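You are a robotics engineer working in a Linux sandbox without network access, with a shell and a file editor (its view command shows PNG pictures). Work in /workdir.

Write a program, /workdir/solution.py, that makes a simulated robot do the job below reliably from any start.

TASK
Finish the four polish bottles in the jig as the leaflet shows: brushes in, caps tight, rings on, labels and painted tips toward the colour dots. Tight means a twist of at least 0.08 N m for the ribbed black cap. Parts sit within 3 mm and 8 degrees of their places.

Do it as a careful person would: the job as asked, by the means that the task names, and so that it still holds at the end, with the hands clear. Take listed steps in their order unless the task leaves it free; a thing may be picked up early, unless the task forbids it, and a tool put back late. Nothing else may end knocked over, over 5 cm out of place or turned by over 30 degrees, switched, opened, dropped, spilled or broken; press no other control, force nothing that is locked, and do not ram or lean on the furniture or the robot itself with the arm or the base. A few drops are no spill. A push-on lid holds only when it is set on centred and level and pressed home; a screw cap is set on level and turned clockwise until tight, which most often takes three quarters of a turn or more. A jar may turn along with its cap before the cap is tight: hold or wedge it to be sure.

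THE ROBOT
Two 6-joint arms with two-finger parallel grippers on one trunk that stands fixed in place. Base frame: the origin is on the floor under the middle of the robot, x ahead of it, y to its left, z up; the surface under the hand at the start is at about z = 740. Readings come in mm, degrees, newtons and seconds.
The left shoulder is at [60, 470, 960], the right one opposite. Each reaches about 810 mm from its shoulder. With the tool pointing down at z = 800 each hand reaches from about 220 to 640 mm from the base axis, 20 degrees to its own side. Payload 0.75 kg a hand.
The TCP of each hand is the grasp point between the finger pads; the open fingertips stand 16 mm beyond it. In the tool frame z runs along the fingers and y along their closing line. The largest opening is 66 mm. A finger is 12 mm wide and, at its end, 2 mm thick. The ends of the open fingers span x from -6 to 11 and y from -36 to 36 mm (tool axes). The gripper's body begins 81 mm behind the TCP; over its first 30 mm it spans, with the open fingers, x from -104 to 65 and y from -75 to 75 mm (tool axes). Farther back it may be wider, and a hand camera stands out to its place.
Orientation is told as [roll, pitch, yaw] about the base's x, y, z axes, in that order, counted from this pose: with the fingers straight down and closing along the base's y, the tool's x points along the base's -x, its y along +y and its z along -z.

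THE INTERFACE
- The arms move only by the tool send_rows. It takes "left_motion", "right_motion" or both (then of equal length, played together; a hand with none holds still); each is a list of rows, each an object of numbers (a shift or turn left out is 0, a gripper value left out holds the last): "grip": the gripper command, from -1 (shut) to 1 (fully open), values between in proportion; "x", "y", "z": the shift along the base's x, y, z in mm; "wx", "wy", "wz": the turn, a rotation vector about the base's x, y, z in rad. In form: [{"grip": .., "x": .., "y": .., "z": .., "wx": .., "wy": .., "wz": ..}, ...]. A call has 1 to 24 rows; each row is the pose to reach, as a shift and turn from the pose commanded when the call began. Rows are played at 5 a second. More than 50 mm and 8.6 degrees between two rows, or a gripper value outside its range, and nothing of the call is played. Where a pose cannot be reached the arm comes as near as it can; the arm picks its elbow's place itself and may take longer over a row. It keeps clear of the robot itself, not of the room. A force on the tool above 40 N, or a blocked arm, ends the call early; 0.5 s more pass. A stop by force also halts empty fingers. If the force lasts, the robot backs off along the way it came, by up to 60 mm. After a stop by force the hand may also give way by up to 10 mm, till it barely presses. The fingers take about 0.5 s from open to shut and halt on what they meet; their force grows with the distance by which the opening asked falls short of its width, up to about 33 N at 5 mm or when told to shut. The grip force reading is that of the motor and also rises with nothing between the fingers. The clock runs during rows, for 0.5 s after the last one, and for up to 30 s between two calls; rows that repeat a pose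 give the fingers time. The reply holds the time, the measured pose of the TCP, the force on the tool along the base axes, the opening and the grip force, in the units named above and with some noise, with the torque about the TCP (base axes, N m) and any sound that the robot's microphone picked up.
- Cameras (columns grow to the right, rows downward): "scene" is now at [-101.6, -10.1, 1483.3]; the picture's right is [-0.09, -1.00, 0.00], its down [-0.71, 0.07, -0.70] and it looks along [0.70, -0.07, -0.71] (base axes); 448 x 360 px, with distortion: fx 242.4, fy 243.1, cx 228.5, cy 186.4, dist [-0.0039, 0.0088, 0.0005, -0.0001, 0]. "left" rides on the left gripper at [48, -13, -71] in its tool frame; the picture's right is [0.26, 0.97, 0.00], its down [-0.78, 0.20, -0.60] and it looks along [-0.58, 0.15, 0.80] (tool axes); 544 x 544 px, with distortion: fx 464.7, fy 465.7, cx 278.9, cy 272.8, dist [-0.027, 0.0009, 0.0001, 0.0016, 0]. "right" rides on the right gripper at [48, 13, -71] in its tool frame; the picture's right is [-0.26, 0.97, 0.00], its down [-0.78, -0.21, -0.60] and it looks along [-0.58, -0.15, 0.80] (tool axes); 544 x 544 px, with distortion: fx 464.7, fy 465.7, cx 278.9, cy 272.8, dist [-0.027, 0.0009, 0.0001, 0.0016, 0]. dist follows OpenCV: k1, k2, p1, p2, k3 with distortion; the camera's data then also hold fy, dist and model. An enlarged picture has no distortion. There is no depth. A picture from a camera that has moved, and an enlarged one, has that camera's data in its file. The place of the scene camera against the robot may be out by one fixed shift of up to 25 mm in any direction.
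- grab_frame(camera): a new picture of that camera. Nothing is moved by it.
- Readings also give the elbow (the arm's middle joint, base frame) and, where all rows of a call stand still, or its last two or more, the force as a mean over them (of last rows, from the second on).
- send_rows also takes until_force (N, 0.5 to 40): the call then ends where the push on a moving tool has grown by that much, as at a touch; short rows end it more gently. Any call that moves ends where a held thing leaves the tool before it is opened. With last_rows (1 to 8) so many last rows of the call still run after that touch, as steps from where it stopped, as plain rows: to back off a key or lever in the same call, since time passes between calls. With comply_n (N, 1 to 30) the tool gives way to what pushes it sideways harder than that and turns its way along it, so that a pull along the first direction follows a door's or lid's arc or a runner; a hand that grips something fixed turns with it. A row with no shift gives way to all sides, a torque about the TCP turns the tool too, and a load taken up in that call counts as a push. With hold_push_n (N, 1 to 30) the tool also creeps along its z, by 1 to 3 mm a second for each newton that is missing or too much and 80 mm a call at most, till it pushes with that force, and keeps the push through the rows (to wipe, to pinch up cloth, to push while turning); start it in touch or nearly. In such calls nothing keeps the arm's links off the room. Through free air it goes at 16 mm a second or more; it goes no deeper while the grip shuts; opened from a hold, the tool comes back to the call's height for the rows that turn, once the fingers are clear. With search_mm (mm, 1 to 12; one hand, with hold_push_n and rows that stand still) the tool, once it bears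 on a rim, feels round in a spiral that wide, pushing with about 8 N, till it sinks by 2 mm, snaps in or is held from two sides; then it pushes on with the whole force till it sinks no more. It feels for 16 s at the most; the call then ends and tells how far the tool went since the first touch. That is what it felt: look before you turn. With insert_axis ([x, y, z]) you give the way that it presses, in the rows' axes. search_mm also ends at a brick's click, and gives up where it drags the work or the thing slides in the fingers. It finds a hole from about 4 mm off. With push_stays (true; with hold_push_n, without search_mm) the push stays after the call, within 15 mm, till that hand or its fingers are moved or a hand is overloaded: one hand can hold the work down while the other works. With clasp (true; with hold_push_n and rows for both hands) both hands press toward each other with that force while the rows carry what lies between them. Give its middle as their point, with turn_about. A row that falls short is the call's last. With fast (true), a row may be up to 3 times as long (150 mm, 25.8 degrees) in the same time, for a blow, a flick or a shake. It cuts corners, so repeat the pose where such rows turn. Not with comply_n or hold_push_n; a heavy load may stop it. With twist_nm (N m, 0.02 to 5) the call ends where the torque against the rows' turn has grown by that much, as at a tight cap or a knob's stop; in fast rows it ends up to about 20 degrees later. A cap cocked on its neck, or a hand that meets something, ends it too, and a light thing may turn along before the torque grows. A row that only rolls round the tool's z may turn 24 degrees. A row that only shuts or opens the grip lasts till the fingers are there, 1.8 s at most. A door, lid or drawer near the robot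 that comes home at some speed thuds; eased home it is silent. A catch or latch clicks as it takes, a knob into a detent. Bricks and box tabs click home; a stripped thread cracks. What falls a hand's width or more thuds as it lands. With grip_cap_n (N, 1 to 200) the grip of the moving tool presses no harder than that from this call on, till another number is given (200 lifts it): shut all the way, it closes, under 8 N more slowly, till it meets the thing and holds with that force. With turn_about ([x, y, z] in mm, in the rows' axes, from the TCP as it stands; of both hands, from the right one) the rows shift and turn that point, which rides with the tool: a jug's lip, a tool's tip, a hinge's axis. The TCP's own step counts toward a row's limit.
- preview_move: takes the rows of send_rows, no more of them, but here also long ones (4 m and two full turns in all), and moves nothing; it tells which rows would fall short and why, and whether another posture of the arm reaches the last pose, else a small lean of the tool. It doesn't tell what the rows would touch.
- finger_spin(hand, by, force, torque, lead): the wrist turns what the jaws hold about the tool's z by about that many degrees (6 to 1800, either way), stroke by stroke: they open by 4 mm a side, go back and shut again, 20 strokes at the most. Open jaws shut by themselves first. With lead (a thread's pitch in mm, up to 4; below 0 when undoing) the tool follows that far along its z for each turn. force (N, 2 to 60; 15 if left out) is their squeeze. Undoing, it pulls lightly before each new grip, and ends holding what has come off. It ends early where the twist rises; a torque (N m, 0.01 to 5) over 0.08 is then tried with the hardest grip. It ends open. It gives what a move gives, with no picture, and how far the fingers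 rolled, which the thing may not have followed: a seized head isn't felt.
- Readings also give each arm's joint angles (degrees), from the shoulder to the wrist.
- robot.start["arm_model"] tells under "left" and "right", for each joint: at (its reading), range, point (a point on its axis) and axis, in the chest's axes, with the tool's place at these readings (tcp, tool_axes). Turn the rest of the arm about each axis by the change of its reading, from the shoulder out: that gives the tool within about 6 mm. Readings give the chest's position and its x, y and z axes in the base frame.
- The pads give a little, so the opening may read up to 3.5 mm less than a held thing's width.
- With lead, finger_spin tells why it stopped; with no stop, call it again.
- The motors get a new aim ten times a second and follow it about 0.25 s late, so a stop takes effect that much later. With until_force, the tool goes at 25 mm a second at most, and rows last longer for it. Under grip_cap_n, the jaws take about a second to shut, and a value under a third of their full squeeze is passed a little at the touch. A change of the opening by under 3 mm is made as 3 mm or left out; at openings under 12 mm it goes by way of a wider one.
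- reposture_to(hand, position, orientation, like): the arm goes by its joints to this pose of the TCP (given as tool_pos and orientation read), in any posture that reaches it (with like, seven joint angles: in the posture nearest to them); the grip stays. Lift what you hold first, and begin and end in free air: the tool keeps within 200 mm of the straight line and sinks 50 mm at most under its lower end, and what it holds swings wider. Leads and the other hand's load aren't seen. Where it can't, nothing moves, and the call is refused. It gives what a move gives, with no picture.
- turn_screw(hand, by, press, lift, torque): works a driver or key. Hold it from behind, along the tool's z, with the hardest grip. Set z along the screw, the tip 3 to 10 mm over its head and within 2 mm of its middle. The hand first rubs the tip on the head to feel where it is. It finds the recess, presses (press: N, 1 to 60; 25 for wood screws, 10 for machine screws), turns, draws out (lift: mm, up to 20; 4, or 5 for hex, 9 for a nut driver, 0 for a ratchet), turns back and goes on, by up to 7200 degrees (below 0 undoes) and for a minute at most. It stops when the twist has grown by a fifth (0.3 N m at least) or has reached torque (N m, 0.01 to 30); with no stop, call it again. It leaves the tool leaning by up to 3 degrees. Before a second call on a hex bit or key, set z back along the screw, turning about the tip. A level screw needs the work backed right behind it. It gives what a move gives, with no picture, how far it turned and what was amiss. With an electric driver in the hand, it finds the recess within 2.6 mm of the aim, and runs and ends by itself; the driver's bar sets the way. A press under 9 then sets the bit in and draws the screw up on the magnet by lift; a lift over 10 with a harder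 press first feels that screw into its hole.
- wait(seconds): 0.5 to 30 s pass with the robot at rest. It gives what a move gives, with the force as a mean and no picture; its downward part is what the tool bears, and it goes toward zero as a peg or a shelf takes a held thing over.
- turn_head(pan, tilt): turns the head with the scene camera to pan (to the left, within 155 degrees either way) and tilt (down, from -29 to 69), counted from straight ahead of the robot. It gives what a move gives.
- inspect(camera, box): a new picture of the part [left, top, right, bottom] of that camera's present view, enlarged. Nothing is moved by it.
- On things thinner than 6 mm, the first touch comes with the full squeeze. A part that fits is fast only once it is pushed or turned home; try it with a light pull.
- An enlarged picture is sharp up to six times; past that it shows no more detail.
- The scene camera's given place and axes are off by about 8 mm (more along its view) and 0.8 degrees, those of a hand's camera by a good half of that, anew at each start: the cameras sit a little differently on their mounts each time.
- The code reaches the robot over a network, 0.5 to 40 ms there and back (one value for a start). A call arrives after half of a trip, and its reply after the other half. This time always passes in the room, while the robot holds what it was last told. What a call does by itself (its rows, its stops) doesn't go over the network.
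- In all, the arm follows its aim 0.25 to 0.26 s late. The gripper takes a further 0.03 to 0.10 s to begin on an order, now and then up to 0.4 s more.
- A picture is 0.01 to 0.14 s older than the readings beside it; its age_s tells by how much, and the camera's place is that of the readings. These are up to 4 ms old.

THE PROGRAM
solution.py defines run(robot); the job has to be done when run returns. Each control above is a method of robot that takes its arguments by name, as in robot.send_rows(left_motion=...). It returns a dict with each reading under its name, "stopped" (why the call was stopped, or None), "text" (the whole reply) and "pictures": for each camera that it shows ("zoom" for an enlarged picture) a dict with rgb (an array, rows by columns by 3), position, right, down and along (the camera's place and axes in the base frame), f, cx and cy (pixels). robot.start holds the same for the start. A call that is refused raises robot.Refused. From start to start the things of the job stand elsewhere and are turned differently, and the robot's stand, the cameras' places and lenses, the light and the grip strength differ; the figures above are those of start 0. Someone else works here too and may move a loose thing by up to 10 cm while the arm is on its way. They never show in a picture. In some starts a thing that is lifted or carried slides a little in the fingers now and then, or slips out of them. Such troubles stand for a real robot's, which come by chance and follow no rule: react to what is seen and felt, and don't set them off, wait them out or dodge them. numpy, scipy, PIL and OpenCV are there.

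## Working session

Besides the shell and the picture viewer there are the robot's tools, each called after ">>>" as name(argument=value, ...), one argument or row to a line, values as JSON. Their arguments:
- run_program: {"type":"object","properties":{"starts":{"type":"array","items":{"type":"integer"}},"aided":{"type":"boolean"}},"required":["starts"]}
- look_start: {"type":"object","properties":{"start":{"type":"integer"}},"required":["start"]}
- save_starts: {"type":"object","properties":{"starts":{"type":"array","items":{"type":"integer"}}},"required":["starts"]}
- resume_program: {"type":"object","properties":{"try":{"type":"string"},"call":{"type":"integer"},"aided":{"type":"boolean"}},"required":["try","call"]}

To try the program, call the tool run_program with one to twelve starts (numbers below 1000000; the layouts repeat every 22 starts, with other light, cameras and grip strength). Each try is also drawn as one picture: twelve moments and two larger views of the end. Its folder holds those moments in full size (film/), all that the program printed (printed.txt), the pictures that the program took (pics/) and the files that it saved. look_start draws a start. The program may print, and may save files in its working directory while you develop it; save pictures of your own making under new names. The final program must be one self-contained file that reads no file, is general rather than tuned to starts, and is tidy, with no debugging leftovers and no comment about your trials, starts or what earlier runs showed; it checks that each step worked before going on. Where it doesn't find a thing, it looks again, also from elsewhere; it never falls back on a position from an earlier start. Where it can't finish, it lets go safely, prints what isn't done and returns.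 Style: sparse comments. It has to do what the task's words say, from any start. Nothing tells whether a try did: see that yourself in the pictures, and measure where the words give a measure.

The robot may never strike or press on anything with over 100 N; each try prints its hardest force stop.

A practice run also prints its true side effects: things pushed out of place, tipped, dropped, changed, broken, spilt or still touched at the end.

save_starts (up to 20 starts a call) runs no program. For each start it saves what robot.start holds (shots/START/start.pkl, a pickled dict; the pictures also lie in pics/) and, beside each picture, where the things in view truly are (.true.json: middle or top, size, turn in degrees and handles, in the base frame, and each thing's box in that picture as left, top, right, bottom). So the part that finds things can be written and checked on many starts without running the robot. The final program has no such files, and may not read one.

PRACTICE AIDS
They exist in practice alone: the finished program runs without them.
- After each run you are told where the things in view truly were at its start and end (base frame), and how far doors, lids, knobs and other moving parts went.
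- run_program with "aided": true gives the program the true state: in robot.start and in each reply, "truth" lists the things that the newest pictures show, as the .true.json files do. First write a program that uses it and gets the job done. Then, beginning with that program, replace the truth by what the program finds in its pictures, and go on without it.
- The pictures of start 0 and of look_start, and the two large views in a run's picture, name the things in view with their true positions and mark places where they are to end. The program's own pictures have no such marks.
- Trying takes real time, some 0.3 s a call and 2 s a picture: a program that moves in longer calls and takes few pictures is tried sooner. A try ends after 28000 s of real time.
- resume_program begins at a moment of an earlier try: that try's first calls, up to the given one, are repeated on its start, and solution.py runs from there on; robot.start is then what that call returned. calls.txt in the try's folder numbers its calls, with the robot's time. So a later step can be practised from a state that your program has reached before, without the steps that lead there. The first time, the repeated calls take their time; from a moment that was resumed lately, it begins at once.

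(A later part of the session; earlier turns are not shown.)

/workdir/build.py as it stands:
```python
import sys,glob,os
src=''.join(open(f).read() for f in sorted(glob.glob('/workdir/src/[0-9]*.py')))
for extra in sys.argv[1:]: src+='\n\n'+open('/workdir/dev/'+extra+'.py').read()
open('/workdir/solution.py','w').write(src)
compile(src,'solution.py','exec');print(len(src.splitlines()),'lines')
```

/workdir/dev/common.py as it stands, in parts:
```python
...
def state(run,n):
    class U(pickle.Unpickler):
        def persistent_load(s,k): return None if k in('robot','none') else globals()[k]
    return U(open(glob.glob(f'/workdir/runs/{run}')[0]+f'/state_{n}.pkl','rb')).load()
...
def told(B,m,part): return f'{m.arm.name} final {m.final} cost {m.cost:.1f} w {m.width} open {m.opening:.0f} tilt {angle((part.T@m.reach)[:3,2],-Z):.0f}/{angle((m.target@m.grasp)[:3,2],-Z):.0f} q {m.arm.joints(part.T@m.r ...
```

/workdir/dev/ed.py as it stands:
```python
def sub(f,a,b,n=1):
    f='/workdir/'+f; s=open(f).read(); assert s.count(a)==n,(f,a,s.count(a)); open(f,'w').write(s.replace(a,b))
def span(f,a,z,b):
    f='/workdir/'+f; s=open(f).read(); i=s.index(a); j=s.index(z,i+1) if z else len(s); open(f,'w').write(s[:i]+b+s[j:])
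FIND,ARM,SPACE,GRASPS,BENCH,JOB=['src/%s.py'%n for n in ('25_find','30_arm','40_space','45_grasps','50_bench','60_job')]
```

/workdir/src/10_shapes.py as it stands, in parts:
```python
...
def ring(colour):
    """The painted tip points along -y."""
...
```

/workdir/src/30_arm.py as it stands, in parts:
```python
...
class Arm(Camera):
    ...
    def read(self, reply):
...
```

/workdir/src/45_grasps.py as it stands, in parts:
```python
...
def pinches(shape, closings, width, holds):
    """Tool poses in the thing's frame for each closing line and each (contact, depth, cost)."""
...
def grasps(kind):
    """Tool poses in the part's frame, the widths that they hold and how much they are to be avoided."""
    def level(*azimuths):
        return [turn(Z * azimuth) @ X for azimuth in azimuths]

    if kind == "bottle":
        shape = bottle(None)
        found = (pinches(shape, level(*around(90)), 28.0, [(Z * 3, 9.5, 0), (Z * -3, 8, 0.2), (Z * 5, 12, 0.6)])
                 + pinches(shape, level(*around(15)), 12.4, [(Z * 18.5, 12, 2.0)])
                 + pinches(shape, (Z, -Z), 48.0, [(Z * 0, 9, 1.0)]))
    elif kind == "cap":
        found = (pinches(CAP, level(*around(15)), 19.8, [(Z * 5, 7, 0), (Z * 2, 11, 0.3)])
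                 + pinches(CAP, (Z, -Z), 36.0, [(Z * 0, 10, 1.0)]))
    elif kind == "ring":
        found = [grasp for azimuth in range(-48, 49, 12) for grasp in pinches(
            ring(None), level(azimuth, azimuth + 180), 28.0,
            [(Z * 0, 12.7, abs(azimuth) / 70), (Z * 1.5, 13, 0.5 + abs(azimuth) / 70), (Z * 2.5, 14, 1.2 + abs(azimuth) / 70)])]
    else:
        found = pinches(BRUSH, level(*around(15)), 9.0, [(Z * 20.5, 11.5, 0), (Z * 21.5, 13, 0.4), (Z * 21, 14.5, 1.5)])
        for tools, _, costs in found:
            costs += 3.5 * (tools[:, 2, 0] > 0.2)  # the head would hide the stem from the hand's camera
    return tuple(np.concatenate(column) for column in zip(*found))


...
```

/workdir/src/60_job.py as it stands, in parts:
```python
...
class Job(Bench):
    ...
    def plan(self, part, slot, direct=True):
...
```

```bash
cd /workdir && cat > /tmp/e.py <<'E'
exec(open('/workdir/dev/ed.py').read())
sub(GRASPS,'''(Z * 2.5, 14, 1.2 + abs(azimuth) / 70)])]
''','''(Z * 2.5, 14, 1.2 + abs(azimuth) / 70)])]
        found += pinches(ring(None), (Y, -Y), 50.6, [((0, -11.3, 4), 10.5, 5.0)])
''')
E
python3 /tmp/e.py; cat > /tmp/a.py <<'E'
exec(open('/workdir/dev/common.py').read())
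B=state('037_start10',1354)
p=[p for p in B.parts if (p.colour,p.kind)==('teal','ring')][0]
m=B.plan(p,1);print(told(B,m,p),m.target[:3,3])
E
python3 /tmp/a.py; (python3 dev/mc.py ring 400 2 > /tmp/r.txt &  python3 dev/mc.py bottle 100 > /tmp/c.txt; wait); cat /tmp/r.txt /tmp/c.txt
```

```text
left final False cost 12.0 w 50.6 open 66 tilt 31/45 q [ -5.54  59.27  54.91 -12.49  36.08   9.74] [-17.81  40.18 106.54 -39.98  68.54 148.7 ] [320. 265. 745.]
ring bad 0 of 400 cost [ 1.8   6.36 14.3 ] time 0.17927496016025543
bottle bad 0 of 100 cost [ 7.3   9.98 13.12] time 0.1177810001373291
```

```bash
cd /workdir && ls && python3 build.py log trace && wc -l solution.py src/*.py && cat dev/resume.txt
```

```text
build.py
dev
layouts.txt
lg
ln
m1.png
m2.png
mont.py
pics
runs
shots
sm
solution.py
src
start0
vw
2471 lines
  2471 solution.py
   175 src/00_base.py
   185 src/10_shapes.py
   237 src/20_vision.py
   256 src/25_find.py
   288 src/30_arm.py
    92 src/40_space.py
   229 src/45_grasps.py
   341 src/50_bench.py
   532 src/60_job.py
  4806 total
033_start13 681
```

```bash
cd /workdir && cat src/00_base.py src/10_shapes.py src/20_vision.py
```

```text
"""Finish four polish bottles in the jig: bottles, brushes, caps, rings.

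Lengths are in mm, angles in degrees, poses are 4 x 4 matrices in the base frame.
"""
import functools
import itertools
import os

for _name in ("OMP_NUM_THREADS", "OPENBLAS_NUM_THREADS"):
    os.environ.setdefault(_name, "1")

import cv2
import numpy as np
from scipy.linalg import block_diag
from scipy.spatial import ConvexHull
from scipy.spatial.transform import Rotation

cv2.setNumThreads(1)

TABLE = 740.0
COLOURS = ("pink", "teal", "purple", "orange")
X, Y, Z = np.eye(3)


class Trouble(Exception):
    """A step did not work and has to be planned again."""


# ---------------------------------------------------------------- geometry

def norm(v):
    return np.linalg.norm(v, axis=-1)


def unit(v):
    return v / np.maximum(norm(v), 1e-9)[..., None]


def turn(vec):
    return cv2.Rodrigues(np.radians(np.asarray(vec, float)))[0]


def turn_of(R):
    return np.degrees(Rotation.from_matrix(R).as_rotvec())


def angle(a, b):
    return np.degrees(np.arccos(np.clip(np.sum(unit(a) * unit(b), -1), -1, 1)))


def heading(v):
    return np.degrees(np.arctan2(v[..., 1], v[..., 0]))


def wrap(a, period=360):
    return (a + period / 2) % period - period / 2


def pose(p=(0, 0, 0), R=None):
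    T = np.eye(4)
    T[:3, 3] = p
    if R is not None:
        T[:3, :3] = R
    return T


def flat(x, y, z, yaw):
    return pose((x, y, z), turn(Z * yaw))


def inv(T):
    return pose(-T[:3, :3].T @ T[:3, 3], T[:3, :3].T)


def apply(T, points):
    return np.asarray(points, float) @ T[:3, :3].T + T[:3, 3]


def shifted(T, d):
    T = T.copy()
    T[..., :3, 3] += d
    return T


def moved(T, step, about=None):
    """T after a shift step[:3] and a turn step[3:] about a point."""
    about = T[:3, 3] if about is None else about
    R = turn(step[3:])
    return pose(R @ (T[:3, 3] - about) + about + step[:3], R @ T[:3, :3])


def gap(A, B, about=None):
    """The step that takes B to A."""
    about = B[:3, 3] if about is None else about
    D = A @ inv(B)
    return np.r_[apply(D, about) - about, turn_of(D[:3, :3])]


def screws(axes, through, about):
    """Motion of a point for one degree about each axis, as columns."""
    axes = np.asarray(axes, float)
    return np.hstack([np.radians(np.cross(axes, about - np.asarray(through))), axes]).T


def slides(axes):
    axes = np.asarray(axes, float)
    return np.hstack([axes, 0 * axes]).T


def frame_with_z(z, x_hint=X):
    z = unit(np.asarray(z, float))
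    x = x_hint - z * (x_hint @ z)
    x = unit(x if norm(x) > 1e-3 else np.cross(Y, z))
    return np.stack([x, np.cross(z, x), z], 1)


def grid(*axes):
    return np.stack(np.meshgrid(*axes, indexing="ij"), -1).reshape(-1, len(axes)).astype(float)


def spread(*sigmas):
    return np.diag(np.square(np.array(sigmas, float)))


# -------------------------------------------------------------- kinematics

DOWN = np.diag([-1.0, 1.0, -1.0])
UPPER_ARM = np.array([59.55, 0.0, 300.0])
FOREARM, HAND = 300.0, 199.7
JOINT_LOW = np.array([-170, -95, 24, -100, 14, -166.0])
JOINT_HIGH = np.array([170, 67, 170, 100, 119, 166.0])


def chain(q):
    """Tool pose, joint places and joint axes, counted from the shoulder."""
    R1 = turn(Z * q[0])
    R2 = R1 @ turn(Y * q[1])
    R3 = R2 @ turn(Y * q[2])
    R4 = R3 @ turn(Z * q[3])
    R5 = R4 @ turn(Y * q[4])
    R6 = R5 @ turn(Z * q[5])
    elbow = R2 @ UPPER_ARM
    wrist = elbow + FOREARM * R3[:, 2]
    places = np.array([0 * Z, 0 * Z, elbow, wrist, wrist, wrist])
    axes = np.array([Z, R1[:, 1], R1[:, 1], R3[:, 2], R4[:, 1], R5[:, 2]])
    return pose(wrist + HAND * R6[:, 2], R6), places, axes


def joints_for(T):
    """Joint angles for one or many tool poses; NaN where out of reach."""
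    R = T[..., :3, :3]
    w = T[..., :3, 3] - HAND * R[..., 2]
    a = norm(UPPER_ARM)
    c = (norm(w) ** 2 - a * a - FOREARM ** 2) / (2 * a * FOREARM)
    bend = np.arccos(np.where(np.abs(c) <= 1, c, np.nan))
    crank = np.arctan2(UPPER_ARM[0], UPPER_ARM[2])
    q0 = np.arctan2(w[..., 1], w[..., 0])
    q1 = (np.arctan2(norm(w[..., :2]), w[..., 2]) - crank
          - np.arctan2(FOREARM * np.sin(bend), a + FOREARM * np.cos(bend)))
    q2 = bend + crank
    c0, s0, c1, s1 = np.cos(q0), np.sin(q0), np.cos(q1 + q2), np.sin(q1 + q2)
    M = np.stack([np.stack([c0 * c1, s0 * c1, -s1], -1), np.stack([-s0, c0, 0 * c0], -1),
                  np.stack([c0 * s1, s0 * s1, c1], -1)], -2) @ R
    return np.degrees(np.stack([q0, q1, q2, np.arctan2(M[..., 1, 2], M[..., 0, 2]),
                                np.arccos(np.clip(M[..., 2, 2], -1, 1)),
                                np.arctan2(M[..., 2, 1], -M[..., 2, 0])], -1))


def within_limits(q):
    return np.all((q >= JOINT_LOW) & (q <= JOINT_HIGH), -1)


def aim(azimuth, tilt=0.0, roll=0.0):
    """Tool axes that lean from straight down toward an azimuth."""
    return turn(Z * azimuth) @ turn(-Y * tilt) @ DOWN @ turn(Z * roll)


# ------------------------------------------------------------------ shapes

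def circle(r, z, n=32, centre=(0, 0)):
    a = np.arange(n) * 2 * np.pi / n
    return np.stack([centre[0] + r * np.cos(a), centre[1] + r * np.sin(a), np.full(n, float(z))], 1)


def lathe(*profile):
    return np.vstack([circle(r, z) for r, z in profile])


def block(xs, ys, zs, rounding=0.0):
    if not rounding:
        return grid(xs, ys, zs)
    lats = np.radians([0, 30, 60, 90])
    ball = np.vstack([circle(np.cos(a), np.sin(a), 16)[:5] for a in lats])
    sides = grid(*[(-1, 1)] * 3)
    cores = grid(xs, ys, zs) - rounding * sides
    return np.unique(np.round(cores[:, None] + rounding * ball * sides[:, None], 3).reshape(-1, 3), axis=0)


def skin(xs, ys, zs, step):
    points = grid(*[np.linspace(a, b, int((b - a) / step) + 2) for a, b in (xs, ys, zs)])
    return points[np.any((points == points.min(0)) | (points == points.max(0)), 1)]


FACETS = unit(np.vstack([circle(1, 0, 16), circle(1, 1, 8), circle(1, -1, 8), Z, -Z]))


class Solid:
    """A convex piece: its corner points, its bounding planes and its tone. A rooted one has no underside."""

    def __init__(self, points, tone=None, traced=True, rooted=False):
        self.points, self.tone, self.traced = np.asarray(points, float), tone, traced
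        own = ConvexHull(self.points).equations[:, :3] if len(points) <= 16 else np.zeros((0, 3))
        self.normals = np.unique(np.round(np.vstack([own, FACETS]), 4), axis=0)
        self.normals = self.normals[(self.normals[:, 2] > -0.1) | (not rooted)]
        self.extent = (self.points @ self.normals.T).max(0)
        self.centre = (self.points.min(0) + self.points.max(0)) / 2
        self.radius = norm(self.points - self.centre).max()

    def distance(self, points):
        return (points @ self.normals.T - self.extent).max(-1)

    def surface(self, step=5.0):
        """Points spread over its faces."""
        spans = zip(self.points.min(0), self.points.max(0))
        rays = skin(*spans, step) - self.points.mean(0)
        slope = np.maximum(rays @ self.normals.T, 1e-9)
        return self.points.mean(0) + rays * ((self.extent - self.points.mean(0) @ self.normals.T) / slope).min(1)[:, None]

    def entry(self, origin, rays, grow=0.0):
        """How far along each ray it enters the solid; infinite if it misses."""
        slope = rays @ self.normals.T
        at = (self.extent + grow - origin @ self.normals.T) / np.where(np.abs(slope) < 1e-9, 1e-9, slope)
        enter = np.where(slope < 0, at, 0).max(-1)
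        return np.where(enter < np.where(slope >= 0, at, np.inf).min(-1), enter, np.inf)


class Mark:
    """A closed line on a face, with the tone to its left; a bore's rim shows only through its window."""

    def __init__(self, points, facing=Z, tone=None, step=2.0, window=None):
        points = np.asarray(points, float)
        sides = np.roll(points, -1, 0) - points
        counts = np.maximum(1, np.round(norm(sides) / step)).astype(int)
        self.points = np.vstack([p + s * ((np.arange(n) + 0.5) / n)[:, None]
                                 for p, s, n in zip(points, sides, counts)])
        self.along = np.repeat(unit(sides), counts, 0)
        self.facing, self.tone, self.window = np.asarray(facing, float), tone, window


class Shape:
    """Solids and marks, with the attitudes in which the thing may be found."""

    def __init__(self, name, solids, marks=(), step=1.5, attitudes=()):
        self.name, self.solids, self.marks, self.step = name, solids, list(marks), step
        self.attitudes, self.tone = attitudes, solids[0].tone
        self.points = np.vstack([s.points for s in solids])
        self.radius = norm(self.points).max()
        self.surface = np.vstack([solid.surface() for solid in solids]) if len(attitudes) else self.points


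class Body:
    """A shape with its pose and the covariance of that pose."""

    def __init__(self, shape, T, cov=None):
        self.shape, self.T = shape, T
        self.cov = spread(5, 5, 5, 5, 5, 5) if cov is None else cov

    @property
    def at(self):
        return self.T[:3, 3]


def square(x, y, a, b, z):
    return [(x - a, y - b, z), (x + a, y - b, z), (x + a, y + b, z), (x - a, y + b, z)]


JIG_TOP = TABLE + 25
POCKET_DEPTH = 16.0
POCKETS = np.array([((i - 1.5) * 72, 3, 0) for i in range(4)])
BOTTLE_SEATS = POCKETS + Z * (24 - POCKET_DEPTH)
DOTS = POCKETS + (-18, -26, 0)
JIG = Shape("jig", [Solid(block((-150, 150), (-33, 33), (-25, 0)), traced=False, rooted=True)],
            [Mark(square(0, 0, 150, 33, 0), step=5)]
            + [Mark(square(x, y, 14.85, 14.85, 0), step=3.3) for x, y, _ in POCKETS]
            + [Mark(circle(6.9, 0, 20, dot), tone=colour) for dot, colour in zip(DOTS, COLOURS)])


def attitudes(*groups):
    return np.array([turn(Z * azimuth) @ turn(Y * tilt) @ turn(Z * spin)
                     for tilts, azimuths, spins in groups for tilt, azimuth, spin in grid(tilts, azimuths, spins)])


def around(step, end=360):
    return np.arange(0, end, step)


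BOTTLE_ATTITUDES = attitudes(([0], around(10, 90), [0]), ([90], around(12), [0]),
                             ([22, 48, 70], around(20), [0, 30, 60]))
RING_ATTITUDES = attitudes(([0, 180], around(15), [0]), ([25], around(60), around(20)),
                           ([90], around(20), [-70, 70]))
LABEL = np.array([(-10, -14.2, -6.6), (10, -14.2, -6.6), (10, -14.2, 7.4), (-10, -14.2, 7.4)])


def bottle(colour, labelled=False):
    """The label is on its -y face."""
    solids = [Solid(block((-14, 14), (-14, 14), (-24, 12), 3), colour), Solid(lathe((6.2, 12.5), (6.2, 24)), "white")]
    marks = [Mark(circle(4.2, 24, 16))] + [Mark(LABEL, -Y, "white")] * labelled
    return Shape("bottle", solids, marks, attitudes=BOTTLE_ATTITUDES)


def ring(colour):
    """The painted tip points along -y."""
    edge = ((5.4, -14), (6.3, -16.5), (6.8, -20), (6.5, -29), (5.1, -32.4), (2.7, -35.2), (0.6, -36.6), (0, -14))
    nail = [(side * x, y, 5.4 - 3.4 * (x / 6.8) ** 2) for x, y in edge for side in (-1, 1)]
    marks = [Mark(circle(10.9, z)[::-1], tone=colour, window=(10.9, -z)) for z in (-5, 5)]
    return Shape("ring", [Solid(lathe((14, -5), (14, 5)), colour), Solid(nail, colour)], marks,
                 attitudes=RING_ATTITUDES)


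CAP = Shape("cap", [Solid(lathe((9.9, -18), (9.9, 15.4), (8.9, 18)), "black")],
            [Mark(circle(8.9, 18, 16)), Mark(circle(6.6, -18, 16)[::-1], -Z, "black")],
            attitudes=attitudes(([0], [0], [0]), ([90], around(10, 180), [0]), ([68], around(20), [0])))
BRUSH = Shape("brush", [Solid(lathe((4.5, 14.1), (4.5, 25), (3.75, 26)), "white"),
                        Solid(lathe((6, 12.6), (6, 14.1)), "white"),
                        Solid(lathe((3.7, 12.6), (3.7, 9.6), (1.5, 5.6)), "white"),
                        Solid(lathe((1.5, 5.6), (1.5, -14.4)), "white"),
                        Solid(lathe((1.5, -14.4), (2.4, -22.7), (1.5, -26)), "black")],
              step=1.0, attitudes=attitudes(([85], around(8), [0])))
BRISTLES = Z * -20.5
BOTTLE_BOARD = Shape("board", [Solid(block((-135, 135), (-75, 75), (-8, 0), 1), "wood", rooted=True)], step=6)
BRUSH_BOARD = Shape("board", [Solid(block((-135, 135), (-70, 70), (-8, 0), 1), "wood", rooted=True),
                              Solid(block((-125, 125), (21, 51), (0, 42)), "wood", traced=False)],
                    [Mark(square(0, 36, 125, 15, 42), step=6)], step=6)
RACK_HOLES = np.array([(x, 36, 29.4) for x in (-99, -33, 33, 99)])


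def finger(side, opening):
    h = opening / 2
    corners = np.vstack([grid((-1.6, 8.4), (h, h + 1.8), (16,)), grid((-28.6, 28), (h + 7.5,), (-60,)),
                         grid((-25, 23.6), (h + 35.3,), (-60,))])
    return corners * (1, side, 1)


def fingers(opening):
    return Shape("fingers", [Solid(finger(side, opening), "black") for side in (-1, 1)])


HAND_BODY = np.vstack([skin((-30, 30), (-78, 78), (-105, -78), 24), skin((40, 68), (-27, 27), (-100, -70), 24),
                       skin((-115, -30), (-27, 27), (-145, -100), 30), circle(42, -150, 8), circle(42, -210, 8)])


def finger_points(opening):
    points = []
    for side in (-1, 1):
        tip, root = finger(side, opening).reshape(2, 2, 2, 3)
        root = root.swapaxes(0, 1)
        for z in (16, 11, 6, 0, -7, -15, -24, -35, -48, -60):
            back, front = tip + (root - tip) * (16 - z) / 76
            points += [back + (front - back) * k for k in np.linspace(0, 1, 4)]
    return np.vstack(points)


# ------------------------------------------------------------------ vision

def ramp(value, low, high):
    return np.clip((value - low) / (high - low), 0, 1)


def white_balance(rgb):
    """Channel gains that give the plain surroundings one and the same warm grey."""
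    pixels = np.float32(rgb[::3, ::3]).reshape(-1, 3)
    top = pixels.max(1)
    plain = pixels[(top > 0.6 * np.percentile(top, 85)) & (pixels.min(1) > 0.7 * top)]
    return np.float32((1, 0.95, 0.93)) / np.median(plain / plain[:, :1], 0)


class View:
    """An undistorted picture with the pose of its camera."""

    def __init__(self, rgb, f, centre, T, screens=(), slop=1.5):
        self.image = np.float32(rgb) * np.float32(160 / max(np.percentile(rgb[::4, ::4].max(2), 85), 60))
        self.f, self.centre, self.T, self.screens = f, np.array(centre, float), T, list(screens)
        self.size = np.array(rgb.shape[1::-1])
        self.slop, self.tones = slop, {}

    @property
    def eye(self):
        return self.T[:3, 3]

    def renew(self):
        """Takes over what has been learnt about the camera's place since."""
        change = self.camera.place(self.q) @ inv(self.T)
        for body in [self] + self.screens:
            body.T = change @ body.T

    def project(self, points):
        p = (points - self.eye) @ self.T[:3, :3]
        return self.f * p[..., :2] / np.maximum(p[..., 2:], 1.0) + self.centre

    def rays(self, uv):
        uv = np.asarray(uv, float)
        return unit(np.concatenate([(uv - self.centre) / self.f, np.ones_like(uv[..., :1])], -1)) @ self.T[:3, :3].T

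    def on_level(self, uv, z):
        rays = self.rays(uv)
        return self.eye + rays * ((z - self.eye[2]) / np.minimum(rays[..., 2], -1e-3))[..., None]

    def scale(self, point):
        """Pixels for a millimetre at that place."""
        return self.f / np.maximum((point - self.eye) @ self.T[:3, 2], 1.0)

    def shows(self, uv, border=3):
        return np.all((uv >= border) & (uv < self.size - border), -1)

    def tone(self, name):
        """For each pixel, how well it matches a tone, from 0 to 1."""
        if not self.tones:
            self.smooth = cv2.GaussianBlur(self.image, (0, 0), 0.8)
            self.tones["hsv"] = cv2.split(cv2.cvtColor(self.smooth, cv2.COLOR_RGB2HSV))
        if name not in self.tones:
            self.tones[name] = np.float32(tone_match(name, *self.tones["hsv"]))
        return self.tones[name]

    def blobs(self, name, least, known=(), thick=1):
        """Middles and areas of the patches of a tone, leaving out thin lines and the known clouds of points."""
        mask = np.uint8(self.tone(name) > 0.5)
        for points in known:
            stamp(mask, self.project(points.mean(0) + (points - points.mean(0)) * 1.15), 0)
        if thick > 1:
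            mask = cv2.morphologyEx(mask, cv2.MORPH_CLOSE, np.ones((thick // 2, thick // 2)))
            mask = cv2.morphologyEx(mask, cv2.MORPH_OPEN, cv2.getStructuringElement(cv2.MORPH_ELLIPSE, (thick, thick)))
        _, _, stats, centres = cv2.connectedComponentsWithStats(mask)
        keep = np.flatnonzero(stats[1:, 4] >= least) + 1
        return centres[keep], stats[keep, 4]


def stamp(canvas, uv, value):
    cv2.fillConvexPoly(canvas, np.int32(np.round(cv2.convexHull(np.float32(uv)) * 8)), value, shift=3)


def tone_match(name, hue, sat, value):
    def band(middle, width):
        return ramp(np.abs(wrap(hue - middle)), width + 4, width - 4)

    if name == "black":
        return ramp(value + sat * value, 125, 85)
    if name == "white":
        return ramp(sat, 0.35, 0.2) * ramp(value, 60, 100)
    lit = ramp(sat * value, 8, 20)
    if name == "pink":
        return band(335, 22) * ramp(sat, 0.22, 0.34) * lit
    if name == "teal":
        return band(178, 30) * ramp(sat, 0.22, 0.38) * lit
    if name == "purple":
        return band(275, 28) * ramp(sat, 0.25, 0.4) * lit
    if name == "orange":
        return band(12, 14) * ramp(sat, 0.58, 0.7) * lit
    return band(33, 10) * ramp(sat, 0.28, 0.4) * lit


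def sample(image, uv):
    uv = np.float32(uv)
    return cv2.remap(image, uv[..., 0], uv[..., 1], cv2.INTER_LINEAR, borderMode=cv2.BORDER_REPLICATE)


def hidden(eye, points, bodies, tones=None, skip=None, grow=1.5):
    """Which points lie behind one of the bodies, or before one of their own tone."""
    reach = norm(points - eye)
    rays = (points - eye) / reach[:, None]
    out = np.zeros(len(points), bool)
    for body in bodies:
        origin, local = apply(inv(body.T), eye), rays @ body.T[:3, :3]
        for solid in body.shape.solids:
            to = solid.centre - origin
            near = np.flatnonzero(to @ to - (local @ to) ** 2 < (solid.radius + grow) ** 2)
            if skip is not None:
                near = near[skip[near] != id(solid)]
            if len(near):
                entry = solid.entry(origin, local[near], grow)
                out[near] |= entry < reach[near] - 2 * grow - 0.5
                if tones is not None and solid.tone:
                    out[near] |= np.isfinite(entry) & (tones[near] == solid.tone)
    return out


def outline(view, shape, T, others=()):
    """Points on the visible edges of a shape, their outward normals in the picture, their tones."""
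    pieces = []
    for solid in shape.solids:
        if solid.traced:
            points = apply(T, solid.points)
            uv = view.project(points)
            loop = cv2.convexHull(np.float32(uv), returnPoints=False)[:, 0]
            loop = np.r_[loop, loop[0]]
            run = np.r_[0, np.cumsum(norm(np.diff(uv[loop], axis=0)) + 1e-6)]
            count = int(np.clip(run[-1] / view.scale(points.mean(0)) / shape.step, 12, 160))
            at = np.interp((np.arange(count) + 0.5) / count * run[-1], run, np.arange(len(run)))
            a, b = points[loop[at.astype(int)]], points[loop[at.astype(int) + 1]]
            pieces.append((a + (b - a) * (at % 1)[:, None], unit(b - a), solid.tone, id(solid)))
    for mark in shape.marks:
        rays = unit(apply(inv(T), view.eye) - mark.points)
        rise = rays @ mark.facing
        keep = rise > 0.15
        if mark.window:
            radius, level = mark.window
            keep = norm((mark.points * rays[:, 2:] + rays * (level - mark.points[:, 2:]))[:, :2]) < radius * abs(rise)
        along = -mark.along * np.sign(rise)[:, None] @ T[:3, :3].T
        pieces.append((apply(T, mark.points[keep]), along[keep], mark.tone, id(shape.solids[0]) if mark.window else 0))
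    counts = [len(piece[0]) for piece in pieces]
    points, along = (np.vstack([piece[i] for piece in pieces]) for i in (0, 1))
    tones = np.repeat(np.array([piece[2] for piece in pieces], object), counts)
    owners = np.repeat([piece[3] for piece in pieces], counts)
    uv = view.project(points)
    normals = unit(view.project(points + 0.1 * along) - uv)[:, ::-1] * (1, -1)
    keep = view.shows(uv) & ~hidden(view.eye, points, others, tones)
    traced = owners != 0
    if len(shape.solids) > 1:
        keep &= ~hidden(view.eye, points, [Body(shape, T)], np.where(traced, tones, None), owners, 0.1)
    return points[keep], normals[keep], tones[keep]


def find_edges(view, uv, normals, tones, radius):
    """Offset along each normal to the likeliest edge, and how clear that edge is."""
    view.tone("black")
    pitch = max(0.5, radius / 12, min(radius, 5) / 4)
    steps = np.arange(-radius - 5 * pitch, radius + 5.1 * pitch, pitch)
    line = uv[:, None] + normals[:, None] * steps[:, None]
    aside = normals[:, None, ::-1] * (1.5, -1.5)
    profile = sum(sample(view.smooth, line + k * aside) for k in (-1, 0, 1)) / 3
    slope = norm(profile[:, 2:] - profile[:, :-2]) / np.sqrt(2 * pitch)
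    before, here, after = slope[:, 3:-5], slope[:, 4:-4], slope[:, 5:-3]
    clear = ramp(here, 1.2, 6) * ((here >= before) & (here > after))
    for tone in set(tones) - {None}:
        rows = tones == tone
        match = profile[rows].max(2) if tone == "black" else sample(view.tone(tone), line[rows])
        inside = (match[:, :-10] + match[:, 2:-8]) / 2
        outside = (match[:, 8:-2] + match[:, 10:]) / 2
        if tone == "black":
            clear[rows] *= ramp(inside / (outside + 5), 0.95, 0.7) * ramp(inside, 135, 95)
        else:
            least = 0.8 * inside if tone == "white" else 0.5 * (1 - outside)
            clear[rows] *= np.maximum(ramp(inside - outside, 0, 0.5), least)
    offsets = steps[5:-5]
    best = (clear * np.minimum(here, 40) ** 0.3 * np.exp(-(offsets / radius) ** 2)).argmax(1)
    a, b, c, clear = (m[np.arange(len(uv)), best] for m in (before, here, after, clear))
    return offsets[best] + pitch * np.clip((a - c) / np.minimum(2 * (a - 2 * b + c), -1e-6), -1, 1), clear


def pixel_motion(view, points, normals, about):
    """How far points move along their normals in the picture for each part of a step."""
    p = (points - view.eye) @ view.T[:3, :3]
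    g = np.c_[normals, -np.sum(normals * p[:, :2], 1) / p[:, 2]] * (view.f / p[:, 2:]) @ view.T[:3, :3].T
    return np.hstack([g, np.radians(np.cross(points - about, g))])


class Fit:
    """A shape drawn onto the edges in pictures, starting from a guess with its covariance.

    The pose is the one that the first picture shows; each other camera may be off a little.
    """

    def __init__(self, views, shape, guess, cov, others=(), reach=4.0, start=None):
        self.shape, self.T, self.cov = shape, guess if start is None else start, cov
        self.score, self.count = 0.0, 0
        prior = np.linalg.inv(block_diag(cov, *[spread(*[view.slop] * 3, 0.3, 0.3, 0.3) for view in views[1:]]))
        slips = np.zeros((len(views), 6))
        for stage in np.geomspace(reach, 0.6, int(2.5 + 2 * np.log(reach / 0.6))):
            traces = [self.trace(view, moved(self.T, slip), stage, others) for view, slip in zip(views, slips)]
            counts = [len(trace[0]) for trace in traces]
            if counts[0] < 10:
                return
            points, motion, offset, clear = (np.concatenate(column) for column in zip(*traces))
            source = np.repeat(np.arange(len(views)), counts)
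            J = np.hstack([motion] + [motion * (source == i)[:, None] for i in range(1, len(views))])
            drift = np.r_[gap(self.T, guess, self.T[:3, 3]), slips[1:].ravel()]
            step = np.zeros(len(prior))
            for width in (0.4, 0.25, 0.15, 0.15):
                weight = 11 * clear / (1 + ((offset - J @ step) / width) ** 2)
                info = (J.T * weight) @ J
                step = np.linalg.solve(info + prior, (J.T * weight) @ offset - prior @ drift)
            self.T = moved(self.T, step[:6])
            slips[1:] += step[6:].reshape(-1, 6)
        self.good = clear / (1 + ((offset - J @ step) / 0.5) ** 4)
        self.scores = [self.good[source == i].sum() / max(count, 1) for i, count in enumerate(counts)]
        self.score, self.count = self.good.sum() / (len(points) + 2), counts[0]
        self.info, self.cov = info[:6, :6], np.linalg.inv(info + prior)[:6, :6]
        self.poses = [moved(self.T, slip) for slip in slips]
        self.points, self.source = points, source

    def trace(self, view, T, reach, others):
        """Edge points, how they move and how far off they are, in units of the search radius."""
        points, normals, tones = outline(view, self.shape, T, view.screens + list(others))
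        if not len(points):
            return points, np.zeros((0, 6)), np.zeros(0), np.zeros(0)
        radius = max(2.0, reach * view.scale(T[:3, 3]))
        offset, clear = find_edges(view, view.project(points), normals, tones, radius)
        return points, pixel_motion(view, points, normals, T[:3, 3]) / radius, offset / radius, clear
```

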